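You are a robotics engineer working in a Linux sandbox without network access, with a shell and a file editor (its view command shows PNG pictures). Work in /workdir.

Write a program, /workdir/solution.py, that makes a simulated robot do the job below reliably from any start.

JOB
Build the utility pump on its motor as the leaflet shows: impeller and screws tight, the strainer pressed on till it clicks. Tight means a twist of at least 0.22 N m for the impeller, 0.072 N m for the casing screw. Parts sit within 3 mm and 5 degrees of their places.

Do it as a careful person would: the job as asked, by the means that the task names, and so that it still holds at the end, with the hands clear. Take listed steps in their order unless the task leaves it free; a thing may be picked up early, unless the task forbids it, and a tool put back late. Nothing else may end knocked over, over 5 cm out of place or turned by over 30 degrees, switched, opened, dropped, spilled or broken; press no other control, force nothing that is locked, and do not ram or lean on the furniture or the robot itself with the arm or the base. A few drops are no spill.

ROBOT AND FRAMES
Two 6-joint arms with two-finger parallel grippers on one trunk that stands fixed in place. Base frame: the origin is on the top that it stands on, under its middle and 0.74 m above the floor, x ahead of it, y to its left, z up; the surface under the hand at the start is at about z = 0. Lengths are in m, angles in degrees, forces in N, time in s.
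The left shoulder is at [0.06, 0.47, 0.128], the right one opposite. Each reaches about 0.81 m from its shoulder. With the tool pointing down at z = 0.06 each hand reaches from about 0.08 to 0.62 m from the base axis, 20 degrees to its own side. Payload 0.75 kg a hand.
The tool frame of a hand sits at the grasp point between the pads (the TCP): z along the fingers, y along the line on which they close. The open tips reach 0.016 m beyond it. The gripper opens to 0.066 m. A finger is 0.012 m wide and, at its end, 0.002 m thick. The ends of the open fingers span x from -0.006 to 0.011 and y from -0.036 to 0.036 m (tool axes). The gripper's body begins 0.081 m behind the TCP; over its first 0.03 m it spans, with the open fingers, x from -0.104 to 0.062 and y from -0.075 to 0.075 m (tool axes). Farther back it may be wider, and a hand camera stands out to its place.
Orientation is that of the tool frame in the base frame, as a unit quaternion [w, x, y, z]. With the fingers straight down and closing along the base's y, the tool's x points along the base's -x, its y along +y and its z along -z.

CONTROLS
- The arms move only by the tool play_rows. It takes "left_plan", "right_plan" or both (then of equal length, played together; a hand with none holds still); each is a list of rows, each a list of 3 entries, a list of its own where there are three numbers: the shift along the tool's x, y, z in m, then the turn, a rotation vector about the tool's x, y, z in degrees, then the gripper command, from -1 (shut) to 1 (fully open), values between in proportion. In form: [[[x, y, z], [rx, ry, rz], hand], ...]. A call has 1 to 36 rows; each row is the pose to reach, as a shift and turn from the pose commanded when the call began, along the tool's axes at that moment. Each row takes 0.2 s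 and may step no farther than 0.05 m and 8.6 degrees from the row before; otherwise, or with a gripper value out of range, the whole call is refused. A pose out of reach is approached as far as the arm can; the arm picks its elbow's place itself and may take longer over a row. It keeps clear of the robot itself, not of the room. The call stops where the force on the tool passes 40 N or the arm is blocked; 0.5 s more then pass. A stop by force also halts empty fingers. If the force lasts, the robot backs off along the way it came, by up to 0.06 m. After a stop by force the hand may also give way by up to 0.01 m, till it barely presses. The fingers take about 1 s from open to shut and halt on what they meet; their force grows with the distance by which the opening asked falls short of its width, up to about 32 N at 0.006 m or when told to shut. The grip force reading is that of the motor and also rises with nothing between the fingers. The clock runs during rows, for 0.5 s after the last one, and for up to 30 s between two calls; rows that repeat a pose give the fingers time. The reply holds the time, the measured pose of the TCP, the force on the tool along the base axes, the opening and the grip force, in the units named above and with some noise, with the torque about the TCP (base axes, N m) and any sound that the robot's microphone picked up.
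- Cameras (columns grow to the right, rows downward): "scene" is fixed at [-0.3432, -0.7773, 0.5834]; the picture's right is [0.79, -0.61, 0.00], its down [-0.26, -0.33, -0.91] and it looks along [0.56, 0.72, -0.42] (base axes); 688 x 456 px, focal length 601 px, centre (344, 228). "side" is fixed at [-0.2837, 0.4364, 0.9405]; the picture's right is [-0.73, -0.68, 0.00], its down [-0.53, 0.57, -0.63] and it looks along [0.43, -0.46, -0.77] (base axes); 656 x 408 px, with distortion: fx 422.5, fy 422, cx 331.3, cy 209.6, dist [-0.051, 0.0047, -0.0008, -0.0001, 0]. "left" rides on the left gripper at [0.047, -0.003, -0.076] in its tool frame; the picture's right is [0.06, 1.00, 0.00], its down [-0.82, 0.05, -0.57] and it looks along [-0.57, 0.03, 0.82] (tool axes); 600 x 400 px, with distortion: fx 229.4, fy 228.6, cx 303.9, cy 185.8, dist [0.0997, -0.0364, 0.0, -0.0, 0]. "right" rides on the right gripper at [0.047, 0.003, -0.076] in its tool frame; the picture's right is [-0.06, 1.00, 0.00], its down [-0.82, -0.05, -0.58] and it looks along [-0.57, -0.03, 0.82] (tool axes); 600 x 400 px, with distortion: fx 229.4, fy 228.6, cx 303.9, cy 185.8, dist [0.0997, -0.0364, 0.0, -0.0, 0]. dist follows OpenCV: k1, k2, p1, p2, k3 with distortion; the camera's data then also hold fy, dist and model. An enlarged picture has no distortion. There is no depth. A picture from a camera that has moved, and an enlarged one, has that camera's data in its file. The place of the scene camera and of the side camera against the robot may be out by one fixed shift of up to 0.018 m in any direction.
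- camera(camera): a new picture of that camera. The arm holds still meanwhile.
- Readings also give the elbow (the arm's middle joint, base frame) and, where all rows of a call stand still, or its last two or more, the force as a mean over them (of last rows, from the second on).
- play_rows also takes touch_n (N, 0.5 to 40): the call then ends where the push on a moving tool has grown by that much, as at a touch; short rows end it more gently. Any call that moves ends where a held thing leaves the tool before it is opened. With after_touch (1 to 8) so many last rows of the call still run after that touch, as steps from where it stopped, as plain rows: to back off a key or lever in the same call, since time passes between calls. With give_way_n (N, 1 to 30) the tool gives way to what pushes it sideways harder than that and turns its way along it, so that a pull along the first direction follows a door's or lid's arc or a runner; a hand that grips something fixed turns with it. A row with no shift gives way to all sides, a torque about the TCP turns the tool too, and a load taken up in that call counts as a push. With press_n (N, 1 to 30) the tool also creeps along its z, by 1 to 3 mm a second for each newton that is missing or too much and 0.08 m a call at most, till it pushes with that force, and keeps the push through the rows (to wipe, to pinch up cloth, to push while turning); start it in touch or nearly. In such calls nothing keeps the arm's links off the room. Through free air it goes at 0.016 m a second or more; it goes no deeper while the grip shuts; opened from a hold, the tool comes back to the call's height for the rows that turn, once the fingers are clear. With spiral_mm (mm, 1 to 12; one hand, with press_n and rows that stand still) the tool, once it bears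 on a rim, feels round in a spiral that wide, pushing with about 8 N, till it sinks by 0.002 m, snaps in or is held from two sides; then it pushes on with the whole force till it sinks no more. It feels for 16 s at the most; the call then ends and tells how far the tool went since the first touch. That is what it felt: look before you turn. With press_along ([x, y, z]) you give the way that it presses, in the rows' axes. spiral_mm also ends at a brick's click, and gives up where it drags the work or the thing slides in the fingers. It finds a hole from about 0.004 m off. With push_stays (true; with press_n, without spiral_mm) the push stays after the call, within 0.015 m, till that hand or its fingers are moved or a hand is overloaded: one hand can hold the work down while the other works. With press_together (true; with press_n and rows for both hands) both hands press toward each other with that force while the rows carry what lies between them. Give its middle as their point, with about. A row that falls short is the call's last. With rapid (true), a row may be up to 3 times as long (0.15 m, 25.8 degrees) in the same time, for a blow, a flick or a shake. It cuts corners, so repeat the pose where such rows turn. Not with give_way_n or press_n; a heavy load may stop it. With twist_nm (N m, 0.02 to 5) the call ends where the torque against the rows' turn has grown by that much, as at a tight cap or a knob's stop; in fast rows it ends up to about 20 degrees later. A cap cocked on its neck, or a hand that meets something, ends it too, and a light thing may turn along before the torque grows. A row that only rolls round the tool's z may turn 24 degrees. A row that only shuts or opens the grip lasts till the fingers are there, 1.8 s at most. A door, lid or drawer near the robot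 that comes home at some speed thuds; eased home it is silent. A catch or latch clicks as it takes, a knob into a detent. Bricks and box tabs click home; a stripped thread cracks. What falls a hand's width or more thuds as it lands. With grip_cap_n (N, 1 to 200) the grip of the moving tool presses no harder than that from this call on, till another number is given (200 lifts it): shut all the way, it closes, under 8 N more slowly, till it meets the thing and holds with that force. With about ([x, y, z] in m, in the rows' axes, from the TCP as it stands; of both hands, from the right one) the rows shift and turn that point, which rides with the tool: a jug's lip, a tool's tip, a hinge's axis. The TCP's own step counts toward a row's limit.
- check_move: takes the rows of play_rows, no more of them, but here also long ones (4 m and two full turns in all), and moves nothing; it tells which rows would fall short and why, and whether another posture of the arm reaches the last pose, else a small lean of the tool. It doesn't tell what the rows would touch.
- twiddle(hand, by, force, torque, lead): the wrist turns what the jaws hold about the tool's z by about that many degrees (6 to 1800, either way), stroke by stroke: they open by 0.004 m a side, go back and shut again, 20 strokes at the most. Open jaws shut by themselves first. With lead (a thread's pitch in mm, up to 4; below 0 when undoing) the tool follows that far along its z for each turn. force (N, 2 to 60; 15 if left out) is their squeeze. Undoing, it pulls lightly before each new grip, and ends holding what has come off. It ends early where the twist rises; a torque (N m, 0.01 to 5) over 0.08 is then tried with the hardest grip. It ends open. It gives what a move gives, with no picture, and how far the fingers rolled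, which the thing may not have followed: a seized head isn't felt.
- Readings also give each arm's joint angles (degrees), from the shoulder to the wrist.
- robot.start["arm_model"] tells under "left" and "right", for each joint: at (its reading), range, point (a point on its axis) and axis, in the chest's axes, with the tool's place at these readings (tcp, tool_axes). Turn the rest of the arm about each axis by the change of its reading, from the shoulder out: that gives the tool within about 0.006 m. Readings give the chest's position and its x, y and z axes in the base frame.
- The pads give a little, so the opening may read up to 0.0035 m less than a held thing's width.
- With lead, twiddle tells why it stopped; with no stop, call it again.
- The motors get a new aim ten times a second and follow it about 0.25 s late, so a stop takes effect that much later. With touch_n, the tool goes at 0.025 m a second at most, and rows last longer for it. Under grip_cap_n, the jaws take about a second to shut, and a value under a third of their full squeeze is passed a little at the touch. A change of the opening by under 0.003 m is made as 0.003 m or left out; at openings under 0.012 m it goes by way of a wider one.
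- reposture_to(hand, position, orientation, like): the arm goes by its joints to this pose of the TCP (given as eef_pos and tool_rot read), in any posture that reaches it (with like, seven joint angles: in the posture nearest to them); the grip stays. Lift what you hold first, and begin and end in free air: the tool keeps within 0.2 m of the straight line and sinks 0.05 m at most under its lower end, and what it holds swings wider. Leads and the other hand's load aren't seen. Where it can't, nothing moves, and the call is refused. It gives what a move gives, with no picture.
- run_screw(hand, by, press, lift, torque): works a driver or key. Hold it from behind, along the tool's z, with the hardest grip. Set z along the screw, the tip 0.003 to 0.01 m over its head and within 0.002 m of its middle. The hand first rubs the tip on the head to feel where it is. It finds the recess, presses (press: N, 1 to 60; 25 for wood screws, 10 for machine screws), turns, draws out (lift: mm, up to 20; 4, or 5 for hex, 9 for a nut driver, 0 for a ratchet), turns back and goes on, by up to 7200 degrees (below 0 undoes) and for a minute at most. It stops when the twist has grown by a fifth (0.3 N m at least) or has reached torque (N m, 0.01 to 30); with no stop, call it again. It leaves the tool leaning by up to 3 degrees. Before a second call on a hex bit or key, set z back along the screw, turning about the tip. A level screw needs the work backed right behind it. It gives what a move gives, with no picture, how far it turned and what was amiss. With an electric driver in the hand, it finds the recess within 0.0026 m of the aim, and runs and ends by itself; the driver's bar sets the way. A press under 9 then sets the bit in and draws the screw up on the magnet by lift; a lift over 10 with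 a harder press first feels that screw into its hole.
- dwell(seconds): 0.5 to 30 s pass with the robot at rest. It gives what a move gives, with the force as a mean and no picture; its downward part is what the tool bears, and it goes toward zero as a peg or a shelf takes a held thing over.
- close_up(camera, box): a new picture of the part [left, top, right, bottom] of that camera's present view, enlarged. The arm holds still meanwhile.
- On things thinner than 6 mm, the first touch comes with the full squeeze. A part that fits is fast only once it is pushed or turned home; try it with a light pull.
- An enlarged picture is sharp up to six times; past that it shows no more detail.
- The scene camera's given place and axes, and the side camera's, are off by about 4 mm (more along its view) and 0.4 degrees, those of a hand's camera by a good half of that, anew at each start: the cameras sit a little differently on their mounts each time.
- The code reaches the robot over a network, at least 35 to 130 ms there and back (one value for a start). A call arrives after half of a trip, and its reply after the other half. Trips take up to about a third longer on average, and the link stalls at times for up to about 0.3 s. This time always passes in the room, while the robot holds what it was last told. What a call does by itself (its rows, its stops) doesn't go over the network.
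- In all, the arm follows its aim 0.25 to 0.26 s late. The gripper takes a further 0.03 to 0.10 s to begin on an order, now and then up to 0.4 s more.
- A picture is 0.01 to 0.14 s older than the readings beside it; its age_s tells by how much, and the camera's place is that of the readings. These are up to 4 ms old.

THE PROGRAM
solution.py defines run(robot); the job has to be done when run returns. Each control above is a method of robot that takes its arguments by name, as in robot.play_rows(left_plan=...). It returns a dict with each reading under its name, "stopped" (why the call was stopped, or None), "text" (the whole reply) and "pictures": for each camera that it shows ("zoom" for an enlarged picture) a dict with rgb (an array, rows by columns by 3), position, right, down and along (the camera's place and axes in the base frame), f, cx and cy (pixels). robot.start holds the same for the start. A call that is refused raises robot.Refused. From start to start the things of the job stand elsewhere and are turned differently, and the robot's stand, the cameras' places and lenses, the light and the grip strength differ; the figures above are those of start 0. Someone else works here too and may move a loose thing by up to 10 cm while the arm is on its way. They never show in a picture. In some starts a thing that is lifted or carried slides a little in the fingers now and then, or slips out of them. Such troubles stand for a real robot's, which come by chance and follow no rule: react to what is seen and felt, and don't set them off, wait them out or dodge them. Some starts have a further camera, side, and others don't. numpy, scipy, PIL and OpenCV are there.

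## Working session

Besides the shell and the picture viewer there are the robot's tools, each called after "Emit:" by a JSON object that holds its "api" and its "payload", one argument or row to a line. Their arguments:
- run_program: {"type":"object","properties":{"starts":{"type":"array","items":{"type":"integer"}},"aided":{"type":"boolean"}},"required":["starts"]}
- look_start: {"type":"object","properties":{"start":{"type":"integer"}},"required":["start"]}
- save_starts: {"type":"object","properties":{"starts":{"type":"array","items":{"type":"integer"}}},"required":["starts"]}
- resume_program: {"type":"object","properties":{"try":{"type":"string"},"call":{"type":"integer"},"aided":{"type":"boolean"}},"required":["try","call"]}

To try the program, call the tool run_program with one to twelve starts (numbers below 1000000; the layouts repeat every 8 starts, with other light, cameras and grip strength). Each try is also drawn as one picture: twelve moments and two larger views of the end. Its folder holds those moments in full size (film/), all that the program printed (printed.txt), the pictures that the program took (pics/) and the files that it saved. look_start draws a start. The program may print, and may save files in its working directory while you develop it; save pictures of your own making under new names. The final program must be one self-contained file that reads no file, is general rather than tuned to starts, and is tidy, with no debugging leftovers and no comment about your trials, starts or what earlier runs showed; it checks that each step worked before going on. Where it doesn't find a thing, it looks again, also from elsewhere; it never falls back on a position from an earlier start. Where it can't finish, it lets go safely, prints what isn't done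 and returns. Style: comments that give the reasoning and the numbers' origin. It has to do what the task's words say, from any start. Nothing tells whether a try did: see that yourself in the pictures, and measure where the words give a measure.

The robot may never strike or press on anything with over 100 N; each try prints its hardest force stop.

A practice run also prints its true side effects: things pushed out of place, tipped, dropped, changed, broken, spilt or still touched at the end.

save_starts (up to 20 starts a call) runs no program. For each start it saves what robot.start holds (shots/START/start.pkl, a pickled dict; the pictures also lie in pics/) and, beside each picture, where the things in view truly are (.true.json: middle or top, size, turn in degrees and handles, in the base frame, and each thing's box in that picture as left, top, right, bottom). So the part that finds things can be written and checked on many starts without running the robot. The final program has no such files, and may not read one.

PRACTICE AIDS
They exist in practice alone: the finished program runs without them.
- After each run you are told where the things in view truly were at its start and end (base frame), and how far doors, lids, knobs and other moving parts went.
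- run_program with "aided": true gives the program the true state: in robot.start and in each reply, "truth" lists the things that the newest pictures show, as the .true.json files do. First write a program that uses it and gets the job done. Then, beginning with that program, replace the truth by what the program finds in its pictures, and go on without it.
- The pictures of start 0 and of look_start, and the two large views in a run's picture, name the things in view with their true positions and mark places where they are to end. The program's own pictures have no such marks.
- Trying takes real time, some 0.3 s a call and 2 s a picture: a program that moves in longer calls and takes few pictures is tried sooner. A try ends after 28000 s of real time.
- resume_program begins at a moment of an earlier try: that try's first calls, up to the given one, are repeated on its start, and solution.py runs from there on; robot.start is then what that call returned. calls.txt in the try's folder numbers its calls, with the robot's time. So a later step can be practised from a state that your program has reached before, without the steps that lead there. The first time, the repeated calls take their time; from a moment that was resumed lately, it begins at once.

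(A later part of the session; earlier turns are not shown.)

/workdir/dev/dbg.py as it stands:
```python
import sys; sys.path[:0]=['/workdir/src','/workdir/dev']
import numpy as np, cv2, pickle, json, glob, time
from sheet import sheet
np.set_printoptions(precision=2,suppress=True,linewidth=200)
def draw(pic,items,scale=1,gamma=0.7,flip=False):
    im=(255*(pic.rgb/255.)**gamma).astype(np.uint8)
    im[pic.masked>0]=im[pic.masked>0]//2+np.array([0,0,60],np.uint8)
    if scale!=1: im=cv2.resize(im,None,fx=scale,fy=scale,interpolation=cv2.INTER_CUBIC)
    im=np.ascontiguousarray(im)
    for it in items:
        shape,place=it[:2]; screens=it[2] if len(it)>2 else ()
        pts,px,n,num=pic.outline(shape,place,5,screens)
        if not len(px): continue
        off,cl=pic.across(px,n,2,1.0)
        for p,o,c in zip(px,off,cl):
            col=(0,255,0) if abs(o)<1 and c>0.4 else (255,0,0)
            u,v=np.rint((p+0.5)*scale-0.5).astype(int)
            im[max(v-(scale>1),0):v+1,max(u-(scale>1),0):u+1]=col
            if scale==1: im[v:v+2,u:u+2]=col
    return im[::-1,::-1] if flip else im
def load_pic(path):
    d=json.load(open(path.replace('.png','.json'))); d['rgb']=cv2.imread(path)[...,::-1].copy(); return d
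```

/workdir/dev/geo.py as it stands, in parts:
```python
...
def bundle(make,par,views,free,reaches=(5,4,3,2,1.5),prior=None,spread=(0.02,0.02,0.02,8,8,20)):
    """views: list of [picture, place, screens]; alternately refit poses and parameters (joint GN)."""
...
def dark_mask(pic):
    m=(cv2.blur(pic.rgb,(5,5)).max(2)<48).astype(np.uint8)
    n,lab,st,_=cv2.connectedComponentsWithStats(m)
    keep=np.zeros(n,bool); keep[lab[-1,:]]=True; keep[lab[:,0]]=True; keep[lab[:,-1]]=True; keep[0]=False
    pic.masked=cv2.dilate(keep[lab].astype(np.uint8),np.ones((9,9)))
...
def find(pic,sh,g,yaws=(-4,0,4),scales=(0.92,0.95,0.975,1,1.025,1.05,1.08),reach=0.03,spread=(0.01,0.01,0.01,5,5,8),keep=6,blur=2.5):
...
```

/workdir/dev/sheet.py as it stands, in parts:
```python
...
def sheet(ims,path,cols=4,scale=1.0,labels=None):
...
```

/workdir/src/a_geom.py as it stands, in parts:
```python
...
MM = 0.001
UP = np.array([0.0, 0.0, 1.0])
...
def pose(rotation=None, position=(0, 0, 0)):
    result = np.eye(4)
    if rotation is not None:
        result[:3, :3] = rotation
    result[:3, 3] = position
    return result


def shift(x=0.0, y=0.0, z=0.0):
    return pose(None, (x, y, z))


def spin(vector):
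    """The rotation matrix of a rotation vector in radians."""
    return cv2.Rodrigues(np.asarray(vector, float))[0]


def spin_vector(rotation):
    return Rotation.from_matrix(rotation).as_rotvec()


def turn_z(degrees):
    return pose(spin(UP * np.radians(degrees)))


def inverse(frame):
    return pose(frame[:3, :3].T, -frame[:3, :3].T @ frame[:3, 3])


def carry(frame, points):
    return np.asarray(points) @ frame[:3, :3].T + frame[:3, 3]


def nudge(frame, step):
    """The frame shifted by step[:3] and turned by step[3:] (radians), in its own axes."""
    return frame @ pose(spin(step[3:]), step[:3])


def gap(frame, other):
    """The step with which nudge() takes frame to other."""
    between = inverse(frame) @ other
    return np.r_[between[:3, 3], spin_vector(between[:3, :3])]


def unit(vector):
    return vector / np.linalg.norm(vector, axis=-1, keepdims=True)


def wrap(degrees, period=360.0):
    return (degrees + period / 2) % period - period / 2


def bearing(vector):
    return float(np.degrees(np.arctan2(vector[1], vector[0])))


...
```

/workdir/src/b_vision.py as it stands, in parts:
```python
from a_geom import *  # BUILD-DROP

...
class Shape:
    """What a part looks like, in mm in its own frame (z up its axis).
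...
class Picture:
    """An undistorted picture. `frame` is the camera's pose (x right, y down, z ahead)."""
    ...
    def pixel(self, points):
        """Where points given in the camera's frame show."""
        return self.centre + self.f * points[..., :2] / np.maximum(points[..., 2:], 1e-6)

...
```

Emit:
{"api": "run_program", "payload": {
  "starts": [15],
  "aided": true
}}

```text
start 15: the program ran to its end; ended at 115 s after 75 calls; force stops 0; side effects: none; picture: runs/011_start15/film.png
truly, at the start (base frame, m): seal seat middle [0.036, 0.229, 0.005], turned -107.0 degrees; shaft seal middle [-0.038, 0.166, 0.006], turned -94.0 degrees; casing gasket middle [0.231, 0.377, 0.016], turned -128.0 degrees; volute casing middle [0.281, -0.207, 0.025], turned -89.0 degrees; impeller middle [0.257, 0.225, 0.006], turned -76.0 degrees; casing screw middle [0.017, -0.115, 0.029], turned -76.0 degrees; casing screw middle [0.037, -0.193, 0.029], turned -76.0 degrees; inlet strainer middle [0.228, -0.396, 0.012], turned -61.0 degrees; leaflet middle [0.476, 0.14, 0.133], turned -79.0 degrees; gasket rest middle [0.231, 0.377, 0.007], turned -128.0 degrees; stubby screwdriver middle [0.05, -0.284, 0.054], turned 83.0 degrees; driver holder middle [0.052, -0.287, 0.018], turned -87.0 degrees
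truly, at the end (base frame, m): seal seat middle [0.036, 0.229, 0.005], turned -107.0 degrees; shaft seal middle [-0.038, 0.166, 0.006], turned -94.0 degrees; casing gasket middle [0.231, 0.377, 0.016], turned -128.0 degrees; volute casing middle [0.281, -0.207, 0.025], turned -89.0 degrees; impeller middle [0.257, 0.225, 0.006], turned -76.0 degrees; casing screw middle [0.017, -0.115, 0.029], turned -76.0 degrees; casing screw middle [0.037, -0.193, 0.029], turned -76.0 degrees; inlet strainer middle [0.228, -0.396, 0.012], turned -61.0 degrees; screw holder middle [0.027, -0.154, 0.012], turned -76.0 degrees; leaflet middle [0.476, 0.14, 0.133], turned -79.0 degrees; stubby screwdriver middle [0.05, -0.284, 0.054], turned 83.0 degrees; driver holder middle [0.052, -0.287, 0.018], turned -87.0 degrees; gasket rest middle [0.231, 0.377, 0.007], turned -128.0 degrees
.16   1.33  -0.69  -0.65   0.41  -0.07   4.47 -14.23   3.52]
   sd [0.49 0.23 0.53 0.05 0.12 0.18 0.1  0.18 0.06 0.64 1.47 0.84]
uni_slow mean [ -2.74   3.39   7.33  -0.18   1.32  -0.61  -0.65   0.36  -0.08   4.42 -13.6    3.09]
   sd [0.56 0.3  0.72 0.05 0.11 0.17 0.1  0.18 0.1  0.65 2.08 1.14]
uni_kick mean [ -3.02   3.53   7.    -0.23   1.37  -0.73  -0.58   0.42  -0.31   4.54 -13.95   3.81]
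   sd [0.38 0.33 0.43 0.05 0.15 0.22 0.08 0.25 0.11 0.5  1.15 0.72]
uni_kick_slow mean [ -2.84   3.27   7.15  -0.17   1.28  -0.57  -0.64   0.27  -0.19   4.01 -11.97   2.42]
   sd [0.29 0.43 0.36 0.07 0.07 0.06 0.09 0.11 0.11 1.03 3.27 1.74]
dither_kick mean [-0.63  0.7   4.22  0.16  0.61 -0.12 -0.58  0.17 -0.26  0.55 -0.52 -0.96]
   sd [0.6  0.42 0.55 0.05 0.08 0.11 0.08 0.15 0.17 1.15 3.78 1.95]
[-2.99  3.81  6.2 ] [-0.27  1.26 -0.73 -0.56  0.4  -0.33] [  4.3 -12.2   3.4]
[-3.02  3.59  6.7 ] [-0.28  1.22 -0.58 -0.47  0.21 -0.34] [  5.1 -16.1   3.8]
[-2.95  3.62  6.2 ] [-0.28  1.21 -0.65 -0.47  0.3  -0.34] [  4.  -15.5   3.9]
[-2.81  3.46  7.1 ] [-0.23  1.24 -0.53 -0.56  0.22 -0.28] [  4.9 -14.1   3. ]
[-2.78  3.27  6.1 ] [-0.24  1.19 -0.63 -0.47  0.31 -0.29] [  4.1 -14.3   3.5]
[-2.94  3.01  6.2 ] [-0.21  1.23 -0.68 -0.47  0.31 -0.25] [  4.5 -13.5   2.8]
[-3.03  3.1   5.4 ] [-0.26  1.19 -0.77 -0.38  0.37 -0.3 ] [  4.4 -14.    4.4]
[-3.05  3.    5.  ] [-0.25  1.2  -0.86 -0.38  0.45 -0.29] [  4.2 -13.2   3.4]
[-3.34  3.02  5.6 ] [-0.25  1.26 -0.85 -0.38  0.37 -0.29] [  3.9 -13.5   3.7]
[-3.15  2.89  5.7 ] [-0.23  1.23 -0.78 -0.38  0.33 -0.27] [  3.3 -13.    3.8]
[-2.98  2.76  5.5 ] [-0.22  1.2  -0.76 -0.38  0.35 -0.25] [  2.8 -12.2   3.9]
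[-2.84  2.73  5.3 ] [-0.21  1.17 -0.76 -0.38  0.38 -0.25] [  4.9 -12.6   3.7]
t: 114.8
left_eef_pos: [0.1734, 0.0288, 0.1767]
left_tool_rot: [-0.003, 0.574, 0.819, 0.007]
left_ft_force: [4.9, -12.6, 3.7]
left_torque: [0.16, -0.01, -0.07]
left_grip_width: 0.0661
left_gripper_force: 0.0
left_joint angles: [75.8, 20.0, 0.0, 72.5, -0.4, 88.4, 5.7]
left_elbow: [0.099, 0.316, 0.3891]
right_eef_pos: [0.3005, -0.4697, 0.3243]
right_tool_rot: [-0.01, 0.0, 1.0, 0.001]
right_ft_force: [0.4, -0.5, -0.4]
right_torque: [0.0, -0.04, 0.03]
right_grip_width: 0.0661
right_gripper_force: 0.0
right_joint angles: [0.0, -18.9, 0.0, 90.9, 0.1, 109.1, -0.1]
right_elbow: [0.0191, -0.47, 0.431]
left joints allow a turn about the tool's z of: [180.0, -160.0]
chest position: [-0.0, 0.0001, 0.1279]
chest axes: [[1.0, 0.0, 0.0], [0.0, 1.0, 0.0], [0.0, 0.0, 1.0]]
```

```bash
cd /workdir/dev; cat > t10.py <<'E'
from geo import *
from x1 import *
D=pickle.load(open('/workdir/runs/005_start7/D.pkl','rb'))
def box_lines(a,b,z0,z1):
    c=[(a,b),(-a,b),(-a,-b),(a,-b)]
    return [((*c[i],z),(*c[i-1],z)) for i in range(4) for z in (z0,z1)]+[((*p,z0),(*p,z1)) for p in c]
def holder(p):
    X=(-40,0,40)
    return Shape(boxes=[(-p['a'],p['a'],-p['b'],p['b'],0,p['h'])],lines=box_lines(p['a'],p['b'],0,p['h']),
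      tubes=[(x,0,0,p['rh'],p['z0'],p['z1']) for x in X]+[(x,0,0,p['rs'],4,p['z0']) for x in X],
      circles=[(x,0,p['z0'],p['rh']) for x in X]+[(x,0,p['z1'],p['rh']) for x in X]+[(x,0,p['h'],p['ro']) for x in X]+[(x,0,p['zt'],p['rt']) for x in X],
      sides=[(x,0,p['rs'],25,48) for x in X]+[(x,0,p['rh'],p['z0'],p['z1']) for x in X])
P=dict(a=62.5,b=20,h=24,rh=4.5,z0=49,z1=51.5,rs=2.4,ro=2.8,zt=53,rt=3.2)
V=[];ims=[]
for i in (44,45,46):
    pic=Picture(D[i]['zoom']); dark_mask(pic); pic.masked[:]=0
    f=find(pic,holder(P),inverse(pic.frame)@shift(0.027,-0.154,0)@turn_z(-76),spread=(0.01,0.01,0.01,3,3,5),reach=0.03); V.append([pic,f.place]); print(f.score)
P=bundle(holder,P,V,['a','b','h','rh','z0','z1','rs','ro'],(8,6,5,4,3,3,2,2),spread=(0.01,0.01,0.01,.5,.5,2))
for v in V:
    w=v[0].frame@v[1]; print(w[:3,3]*1000,np.degrees(spin_vector(w[:3,:3])))
    ims.append(draw(v[0],[(holder(P),v[1])],flip=True,gamma=0.7,scale=2))
sheet(ims,'../v/a.png',2,0.8)
E
python3 t10.py
```

```text
0.5094215695299141
0.4484499589581792
0.43845303624493015
a=62.21(0.04) b=19.87(0.02) h=23.31(0.05) rh=4.51(0.02) z0=48.38(0.07) z1=51.51(0.06) rs=2.52(0.02) ro=2.53(0.03)
[  26.14 -145.44    5.23] [  1.4   -0.18 -75.4 ]
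[  25.17 -145.31    4.28] [  1.62  -0.31 -75.45]
[  16.58 -142.09    1.53] [ -3.22   7.17 -75.23]
```

View /workdir/v/a.png

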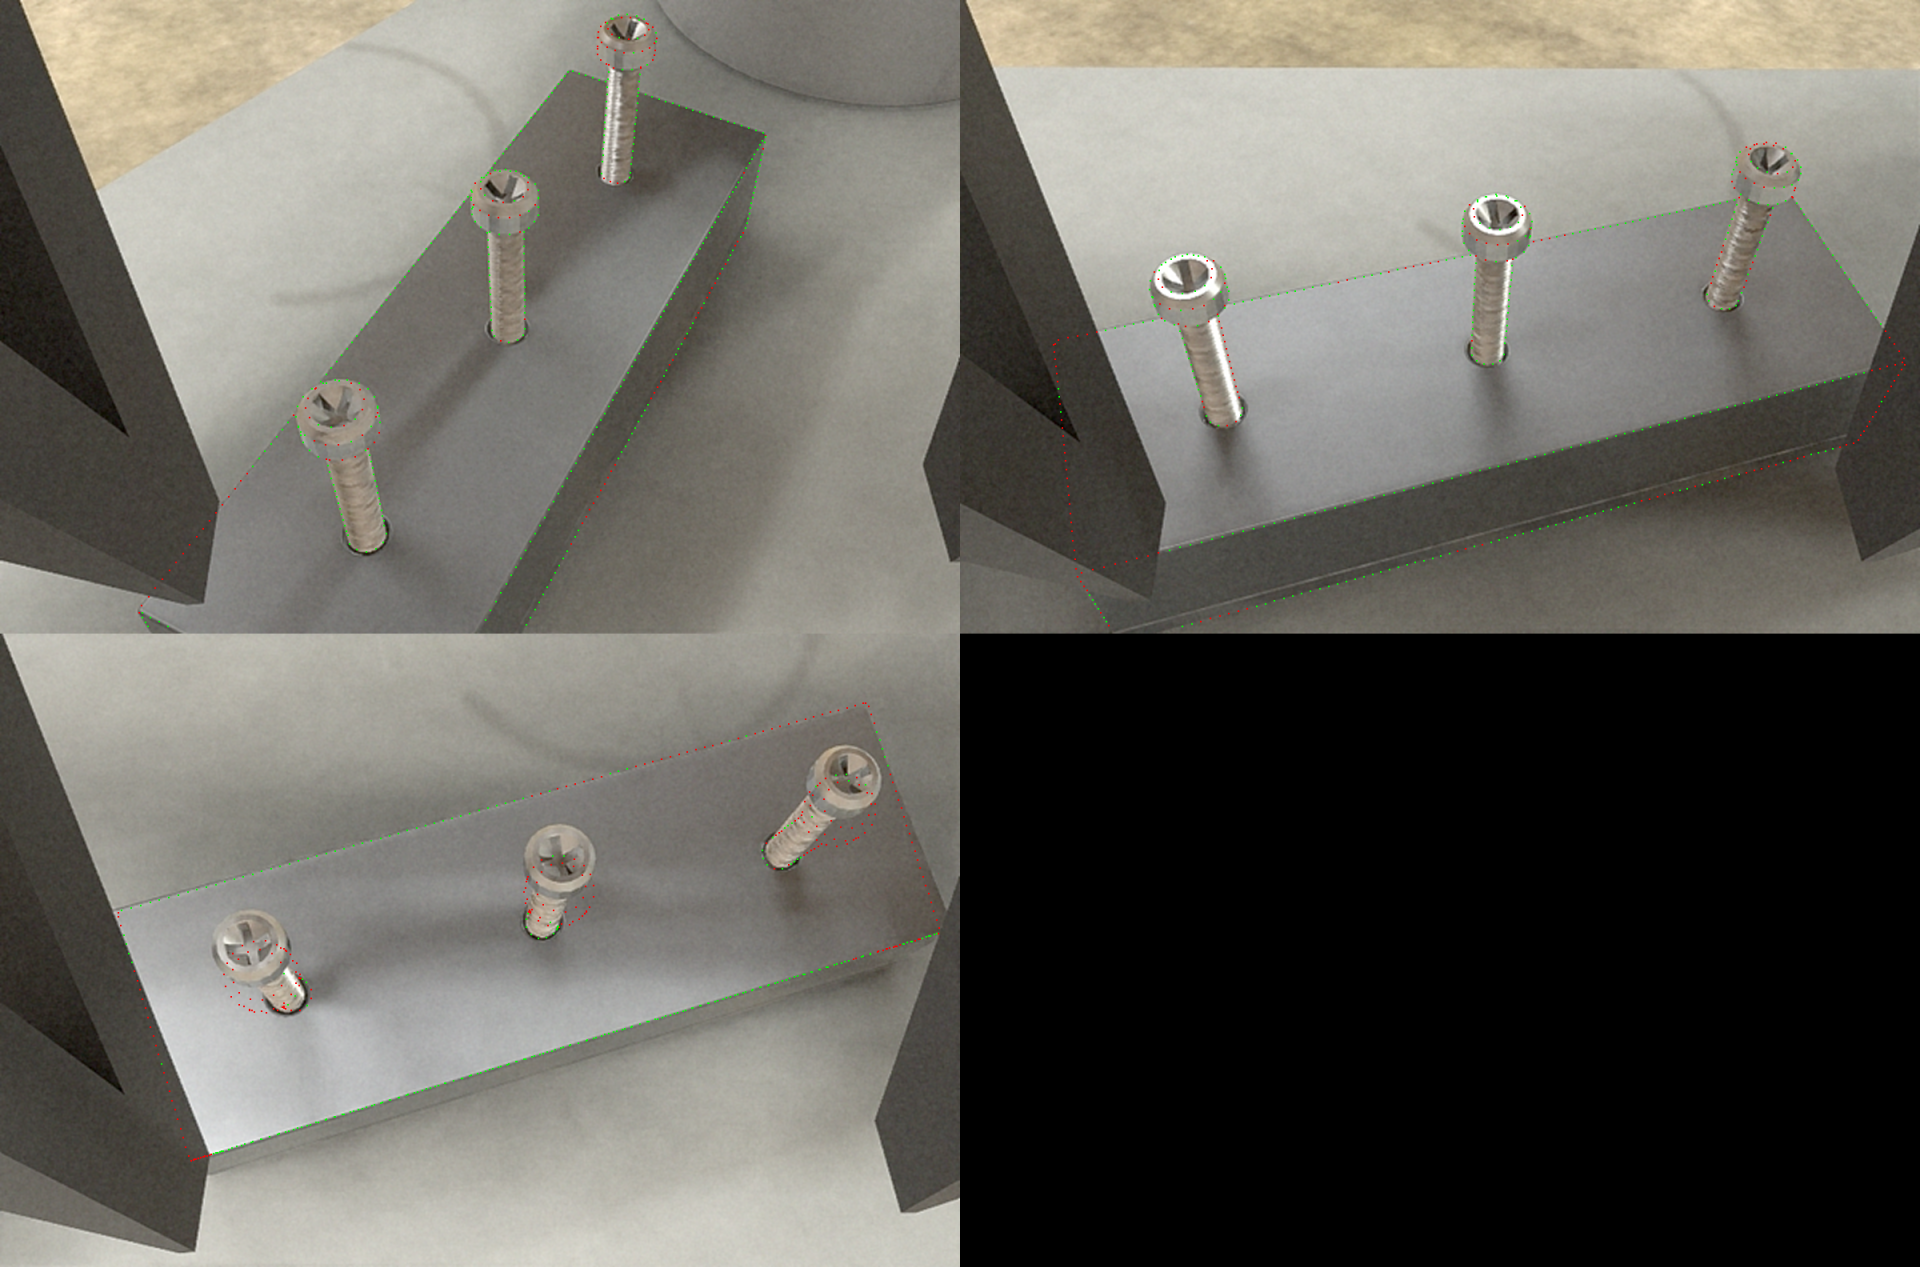

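```bash
cd /workdir; python3 -c "
import pickle
P,_=pickle.load(open('dev/mot_places.pkl','rb')); print({k:round(v*0.99,2) for k,v in P.items()})
s=pickle.load(open('shots/7/start.pkl','rb')); print({k:v for k,v in s['pictures']['left'].items() if k!='rgb'})
"
cat > src/c_arm.py <<'E'
from b_vision import *  # BUILD-DROP


class Trouble(Exception):
    """A step has not worked, in a way that the caller may be able to put right."""


# ---------------------------------------------------------------------------------------
# Kinematics and calibration
# ---------------------------------------------------------------------------------------

LIVE = [0, 1, 3, 4, 5, 6]  # an arm lists seven joints, but the third has no range
OPENING = 66 * MM
TIPS = 16 * MM  # how far the finger tips reach beyond the TCP


def hand_pose(position, heading, lean=0.0):
    """Fingers down, leaning forward toward `heading`, which is the way the camera looks."""
    down = np.diag([-1.0, 1.0, -1.0]) @ spin([0, -np.radians(lean), 0])
    return pose(turn_z(heading)[:3, :3] @ down, position)


class Chain:
    """An arm's kinematics, from the robot's own model. Joint angles are in radians."""

    def __init__(self, start, name):
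        model = start["arm_model"][name]
        chest = pose(np.array(start["chest axes"]).T, start["chest position"])
        self.rest = np.radians(model["at"])[LIVE]
        self.limits = np.radians(model["range"])[LIVE]
        self.points = carry(chest, np.array(model["point"])[LIVE])
        self.axes = unit(np.array(model["axis"])[LIVE] @ chest[:3, :3].T)
        axes = Rotation.from_matrix(np.array(model["tool_axes"]).T).as_matrix()
        self.tool = chest @ pose(axes, model["tcp"])
        self.shoulder = self.points[1]

    def walk(self, joints):
        """The tool's pose, and how each joint moves it along and about its own axes."""
        frame, points, axes = np.eye(4), [], []
        for point, axis, angle in zip(self.points, self.axes, joints - self.rest):
            points.append(carry(frame, point))
            axes.append(frame[:3, :3] @ axis)
            turn = spin(axis * angle)
            frame = frame @ pose(turn, point - turn @ point)
        frame = frame @ self.tool
        sweeps = np.cross(axes, frame[:3, 3] - np.array(points))
        return frame, np.vstack([(sweeps @ frame[:3, :3]).T, (axes @ frame[:3, :3]).T])

    def forward(self, joints):
        return self.walk(joints)[0]

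    def solve(self, goal, joints=None):
        """Joint angles for a pose, near the given ones or else elbow up; None if too far."""
        if joints is None:
            swung = bearing(goal[:3, 3] - self.shoulder) - bearing(self.tool[:3, 3] - self.shoulder)
            joints = self.rest + np.radians([wrap(swung) * self.axes[0, 2], 0, 0, 0, 0, 0])
            frame, moves = self.walk(joints)
            joints[5] += np.radians(bearing(goal[:3, 0] @ frame[:3, :3])) * moves[5, 5]
            joints[5] = wrap(joints[5], 2 * np.pi)
        for _ in range(20):
            frame, moves = self.walk(joints)
            miss = gap(frame, goal)
            if np.abs(miss).max() < 1e-6:
                return joints
            step = np.linalg.solve(moves.T @ moves + 1e-6 * np.eye(6), moves.T @ miss)
            joints = joints + step * min(1, 0.4 / np.abs(step).max())
        return None

    def room(self, joints):
        """Degrees left to the nearest joint limit. The elbow is straight at 11 degrees,
        where the arm loses a direction, so 28 counts as its limit."""
        if joints is None:
            return -180.0
        left = np.degrees(np.r_[joints - self.limits[:, 0], self.limits[:, 1] - joints])
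        return float(min(left.min(), np.degrees(joints[2]) - 28))


class Calibration:
    """A Kalman filter for what the readings leave out.

    Each arm has 18 errors: its base (6), its joints' zeros (6) and its camera's mount (6).
    The last four values are the motor's place and turn. The motor is fixed and upright, so
    every picture of it is a measurement, and both arms come to share one frame.
    """

    def __init__(self):
        # The spreads are those that the robot's description gives for these errors.
        arm = np.r_[[4 * MM] * 3, np.radians([0.5] * 3), np.radians([1, 1.5, 1.5, 3, 3, 4]),
                    2 * MM, 2 * MM, 4 * MM, np.radians([0.3] * 3)]
        self.values = np.zeros(40)
        self.doubt = np.diag(np.r_[arm, arm, 1.0, 1.0, 1e-6, 1.0] ** 2)

    def motor(self, values=None):
        x, y, z, turn = (self.values if values is None else values)[36:]
        return pose(spin(UP * turn), (x, y, z))

    def place_motor(self, place):
        self.values[36:] = *place[:3, 3], np.radians(bearing(place[:3, 0]))
        self.doubt[36:], self.doubt[:, 36:] = 0, 0
        self.doubt[36:, 36:] = np.diag([0.02, 0.02, 1e-6, 0.1]) ** 2

    def loosen(self, first, degrees):
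        """Lets an arm's joint zeros drift, as they do with posture and load."""
        joints = np.arange(first + 6, first + 12)
        self.doubt[joints, joints] += np.radians(degrees) ** 2

    def update(self, predict, seen, first, floor):
        """Takes in a fit that `predict(values)` should have foreseen, unless it is so far
        off that it must be a false one. `floor` is the error that no fit gets below."""
        noise = np.linalg.inv(seen.weight) + np.diag(floor ** 2)
        values = self.values
        for _ in range(3):
            foreseen = predict(values)
            slopes = np.zeros((6, 40))
            for index in (*range(first, first + 18), 36, 37, 39):
                slopes[:, index] = gap(foreseen, predict(values + 1e-5 * np.eye(40)[index])) / 1e-5
            surprise = gap(foreseen, seen.place) + slopes @ (values - self.values)
            scatter = np.linalg.inv(slopes @ self.doubt @ slopes.T + noise)
            gain = self.doubt @ slopes.T @ scatter
            values = self.values + gain @ surprise
        log("calibration", first, "surprise %.1f" % (surprise @ scatter @ surprise), surprise[:3] / MM, np.degrees(surprise[3:]))  # BUILD-DROP
        if surprise @ scatter @ surprise > 60:
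            return False
        self.values, self.doubt = values, self.doubt - gain @ slopes @ self.doubt
        return True


# ---------------------------------------------------------------------------------------
# An arm with its hand and camera
# ---------------------------------------------------------------------------------------

def finger_shape(opening):
    """The edges of both fingers near their tips, as triangulated from the hand cameras."""
    edges = np.array([[(8.8, 0, 16), (-0.8, -0.15, 15.7)],
                      [(-1.6, 0, 14.7), (-19.6, 5.0, -33.6)],
                      [(8.7, 1.9, 15), (13.5, 14.05, -10.6)]]) + (0, opening / MM / 2, 0)
    return Shape(lines=np.r_[edges, edges * (1, -1, 1)])


# What a finger hides from its own camera (mm, y from the pad), drawn a little too large.
FINGER_COVER = np.array([(9, 0, 16), (-1, 0, 16), (-27, 7, -55), (-60, 20, -90), (-60, 200, -90),
                         (15.5, 200, -20), (15.5, 18.5, -20), (9, 2, 16)])


class Arm:
    """Poses given to an arm are true ones; it turns them into what its readings would be."""

    def __init__(self, robot, name, calibration):
        self.robot, self.name, self.calibration = robot, name, calibration
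        self.first = 0 if name == "left" else 18
        self.chain = Chain(robot.start, name)
        self.lens = robot.start["pictures"][name]
        self.given_mount = inverse(self.chain.tool) @ Picture(self.lens).frame
        self.grip = 1.0
        self.note(robot.start)
        # The robot doesn't tell where it aims, so that is kept here, in joint angles, along
        # with how far the aim has to lead a joint against its sag and friction.
        self.aim = self.joints.copy()
        self.lead = np.zeros(6)

    # ----- where it is

    def note(self, reply):
        self.reply = reply
        w, x, y, z = reply[self.name + "_tool_rot"]
        read = pose(Rotation.from_quat([x, y, z, w]).as_matrix(), reply[self.name + "_eef_pos"])
        listed = np.radians(reply[self.name + "_joint angles"])[LIVE]
        solved = self.chain.solve(read, listed)  # finer than the listed 0.1 degrees
        self.joints = listed if solved is None else solved
        self.opening = reply[self.name + "_grip_width"]
        self.force = np.array(reply.get(self.name + "_mean force", reply[self.name + "_ft_force"]))
        self.torque = np.array(reply[self.name + "_torque"])

    def errors(self, values=None):
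        own = (self.calibration.values if values is None else values)[self.first:self.first + 18]
        base = nudge(shift(*self.chain.shoulder), own[:6]) @ shift(*-self.chain.shoulder)
        return base, own[6:12], nudge(self.given_mount, own[12:])

    def tool_at(self, joints, values=None):
        base, zeros, _ = self.errors(values)
        return base @ self.chain.forward(joints + zeros)

    def camera_at(self, joints, values=None):
        return self.tool_at(joints, values) @ self.errors(values)[2]

    @property
    def tool(self):
        return self.tool_at(self.joints)

    @property
    def mount(self):
        return self.errors()[2]

    def joints_for(self, goal, near=None):
        base, zeros, _ = self.errors()
        solved = self.chain.solve(inverse(base) @ goal, None if near is None else near + zeros)
        return None if solved is None else solved - zeros

    def room(self, goal):
        return self.chain.room(self.joints_for(goal))

    # ----- moving

    def rows(self, aims, grip):
        start = self.chain.forward(self.aim)
        steps = [gap(start, self.chain.forward(aim)) for aim in aims]
        return [[step[:3].tolist(), np.degrees(step[3:]).tolist(), grip] for step in steps]

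    def play(self, aims, grip=None, **options):
        """Runs through a list of aims, with more rows put in wherever a step is too long."""
        self.grip = self.grip if grip is None else float(np.clip(grip, -1, 1))
        path, last = [], self.aim
        for aim in aims:
            step = gap(self.chain.forward(last), self.chain.forward(aim))
            count = int(max(np.linalg.norm(step[:3]) / 0.042, np.degrees(np.linalg.norm(step[3:])) / 7.8)) + 1
            path += [last + (aim - last) * (i + 1) / count for i in range(count)]
            last = aim
        for first in range(0, len(path), 36):
            piece = path[first:first + 36]
            self.note(self.robot.play_rows(**{self.name + "_plan": self.rows(piece, self.grip)}, **options))
            self.aim = piece[-1]
            if self.reply["stopped"] or np.abs(self.aim - self.joints).max() > np.radians(4):
                log("STOPPED", self.reply["stopped"], np.degrees(self.aim - self.joints), remarks(self.reply))  # BUILD-DROP
                # After a stop, or a pose that it could not reach, the robot aims where it is.
                self.aim = self.joints.copy()
                return False
        return True

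    def line(self, goal, start=None):
        """Joint angles along the straight way to a pose, or None if that leaves the reach."""
        start = self.aim - self.lead if start is None else start
        end = self.joints_for(goal)
        if self.chain.room(end) < 0:
            return None
        origin, path = self.tool_at(start)[:3, 3], []
        count = int(max(np.linalg.norm(goal[:3, 3] - origin) / 0.036,
                        np.degrees(np.linalg.norm(gap(self.tool_at(start), goal)[3:])) / 7)) + 1
        for share in np.arange(1, count + 1) / count:
            between = start + (end - start) * share
            here = pose(self.tool_at(between)[:3, :3], origin + (goal[:3, 3] - origin) * share)
            path.append(self.joints_for(here, between))
            if self.chain.room(path[-1]) < -4:
                return None
        return path

    def go(self, *goals, grip=None):
        """Goes straight from pose to pose, to within some millimetres."""
        path = [self.aim - self.lead]
        for goal in goals:
            leg = self.line(goal, path[-1])
            if leg is None:
                raise Trouble(f"the {self.name} arm can't reach {goal[:3, 3].round(2)}")
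            path += leg
        if not self.play([joints + self.lead for joints in path[1:] + path[-1:]], grip):
            raise Trouble(f"the {self.name} arm was stopped on its way")

    def sinking(self, joints):
        """The joints' change that lowers the tool by one metre, to first order."""
        frame, moves = self.chain.walk(joints + self.errors()[1])
        return np.linalg.solve(moves, np.r_[-frame[2, :3], 0, 0, 0])

    def land(self, goal, point=(0, 0, 0), within=0.5 * MM, tries=6):
        """Brings a point of the hand over its place in `goal` despite the joints' friction.

        Friction holds each joint up to 0.6 degrees short of its aim, but alike each time
        if it comes from the same side. So the hand comes in from above, the way it will go
        on, and does so again with the aim moved by what it missed. Gives the sideways miss.
        """
        joints = self.joints_for(goal)
        if self.chain.room(joints) < 0:
            raise Trouble(f"the {self.name} arm can't reach {goal[:3, 3].round(2)}")
        run_up = self.sinking(joints) * 12 * MM + np.radians([0.9, 0, 0, 0.7, 0, 1.0])
        # The robot re-solves its joints only for a change of about 1 mm; a roll forces it to.
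        roll = np.radians([0, 0, 0, 0, 0, 3])
        for attempt in range(tries):
            aim = joints + self.lead
            if not self.play([aim - run_up * a - roll * b for a, b in
                              ((1, 1), (1, 1), (0.35, 0.75), (0.17, 0.5), (0.06, 0.25), (0, 0))]):
                raise Trouble(f"the {self.name} arm was stopped on its way")
            miss = carry(self.tool, point) - carry(goal, point)
            turn = np.degrees(np.linalg.norm(gap(goal, self.tool)[3:]))
            log("  land", miss / MM, "%.2f" % turn, np.degrees(self.lead))  # BUILD-DROP
            if np.hypot(*miss[:2]) < within * (1 + 0.15 * attempt) and abs(miss[2]) < 1.5 * MM and turn < 0.7:
                break
            self.lead = self.lead + (joints - self.joints) * (1.0 if np.linalg.norm(miss) > 1.5 * MM else 0.6)
        return np.hypot(*miss[:2])

    def sink(self, depth, pace=2.5 * MM, **options):
        """Moves the aim straight down (or up) from where it is."""
        count = int(abs(depth) / pace) + 1
        aims = [self.aim]
        for _ in range(count):
            aims.append(aims[-1] + self.sinking(aims[-1] - self.lead) * depth / count)
        return self.play(aims[1:], **options)

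    def open_to(self, opening, **options):
        self.play([self.aim] * 2, 2 * opening / OPENING - 1, **options)

    # ----- looking

    def view(self, target, distance, heading, lean=0.0, tilt=12.0):
        """The hand's pose from which the camera sees a point past the finger tips. It is
        `tilt` degrees from the camera's axis toward the tool's; the tips are at 8."""
        result = hand_pose((0, 0, 0), heading, lean)
        sight = result[:3, :3] @ self.mount[:3, :3] @ spin([np.radians(tilt), 0, 0])[:, 2]
        result[:3, 3] = target - sight * distance - result[:3, :3] @ self.mount[:3, 3]
        return result

    def snap(self, target=None, size=None):
        """An enlarged picture that takes in `size` metres round a point, or the whole view."""
        height, width = np.shape(self.lens["rgb"])[:2]
        box = [0, 0, width, height]
        if target is not None:
            here = carry(inverse(self.camera_at(self.joints)), target)
            flat = here[:2] / max(here[2], 0.02)
            k1, k2 = self.lens.get("dist", (0, 0))[:2]
            bent = flat * (1 + k1 * min(flat @ flat, 2) + k2 * min(flat @ flat, 2) ** 2)
            half = np.array([1.5, 1]) * np.clip(self.lens["f"] * size / 2 / max(here[2], 0.02), height / 12, height / 2)
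            middle = np.clip((self.lens["cx"], self.lens["cy"]) + self.lens["f"] * bent, half, (width, height) - half)
            box = np.rint(np.r_[middle - half, middle + half]).astype(int).tolist()
        picture = Picture(self.robot.close_up(camera=self.name, box=box)["pictures"]["zoom"])
        picture.joints = self.chain.solve(picture.frame @ inverse(self.given_mount), self.joints)
        self.joints = picture.joints
        picture.frame = self.camera_at(picture.joints)
        self.mask_fingers(picture)
        keep_picture(self, picture)  # BUILD-DROP
        return picture

    def mask_fingers(self, picture):
        picture.masked[:] = 0
        for side in (1, -1):
            corners = (FINGER_COVER * MM + (0, self.opening / 2, 0)) * (1, side, 1)
            pixels = picture.pixel(carry(inverse(self.mount), corners))
            cv2.fillPoly(picture.masked, [np.rint(pixels).astype(np.int32)], 1)
        margin = 2 * int(2 + picture.f / 200) + 1
        picture.masked = cv2.dilate(picture.masked, np.ones((margin, margin), np.uint8))
E
cat > src/a_log.py <<'E'
import os, sys, time, pickle, numpy as np, cv2
np.set_printoptions(precision=2, suppress=True, linewidth=220)
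STATE = dict(n=0, robot=None, t0=time.time(), pics=0)
def log(*a):
    print('[%d %.0fs]' % (STATE['n'], STATE.get('t', 0)), *a, flush=True)
def remarks(r):
    return [l for l in r['text'].split('\n') if l and not l.startswith(('left_', 'right_', 'chest', 't:', 'left joints', 'right joints'))]
class Spy:
    """counts calls"""
    def __init__(s, robot):
        s.r = robot; s.start = robot.start; s.Refused = robot.Refused; s.truth = robot.start.get('truth'); STATE['robot'] = s
    def __getattr__(s, k):
        f = getattr(s.r, k)
        def g(**kw):
            r = f(**kw); STATE['n'] += 1
            if 't' in r: STATE['t'] = r['t']
            if r.get('truth'): s.truth = r['truth']
            if k not in ('close_up', 'camera') and remarks(r): log(k, remarks(r))
            return r
        return g
def keep_picture(arm, picture):
    picture.number = STATE['n']
    os.makedirs('kept', exist_ok=True)
    pickle.dump(dict(hand=arm.name, joints=picture.joints, frame=picture.frame, mount=arm.mount, opening=arm.opening, f=picture.f, centre=picture.centre,
                     values=arm.calibration.values.copy(), png=cv2.imencode('.png', picture.rgb)[1], masked=np.packbits(picture.masked)), open('kept/%04d.pkl' % STATE['n'], 'wb'))
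def show(picture, items, tag=''):
    from dbg import draw
    os.makedirs('seen', exist_ok=True)
    im = np.ascontiguousarray(draw(picture, items, flip=True))
    cv2.putText(im, '%s %s' % (getattr(picture, 'number', ''), tag), (5, 18), 0, 0.55, (255, 0, 255), 2)
    STATE['pics'] += 1
    cv2.imwrite('seen/%04d_%03d.jpg' % (getattr(picture, 'number', 0), STATE['pics']), im[..., ::-1], [1, 90])
E
sed -i 's/^from a_geom import \*  # BUILD-DROP/from a_geom import *  # BUILD-DROP\nfrom a_log import log, remarks, keep_picture, show  # BUILD-DROP/' src/b_vision.py; head -5 src/b_vision.py; cat runs/011_start15/calls.txt | head -5
```

```text
{'Rf': 54.45, 'Hf': np.float64(14.22), 'Ri': np.float64(39.34), 'Rs': np.float64(43.56), 'Rt': np.float64(41.41), 'Hs': np.float64(8.95), 'rs': np.float64(3.99), 'Hsh': np.float64(27.49), 'rt': np.float64(2.99), 'c1': np.float64(12.05), 'c2': np.float64(15.35), 'Hc': np.float64(1.87), 'Re': np.float64(60.03), 're': np.float64(7.09), 'He': np.float64(13.86), 'ze': np.float64(-0.14), 'rh': np.float64(2.67), 'dh': np.float64(0.5), 'A1': np.float64(124.02), 'A2': np.float64(123.93)}
{'position': array([0.2697, 0.2738, 0.3824]), 'right': array([-0.0582,  0.9982,  0.0134]), 'down': array([0.8248, 0.0405, 0.564 ]), 'along': array([ 0.5625,  0.0439, -0.8256]), 'f': 229.4, 'cx': 303.9, 'cy': 185.8, 'fy': 228.6, 'dist': array([ 0.0997, -0.0364,  0.    , -0.    ,  0.    ]), 'model': 'radial', 'age_s': 0.024}
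from a_geom import *  # BUILD-DROP
from a_log import log, remarks, keep_picture, show  # BUILD-DROP


# ---------------------------------------------------------------------------------------
1 2.4 s play_rows
2 4.0 s play_rows
3 5.2 s play_rows
4 6.3 s play_rows
5 7.5 s play_rows
```

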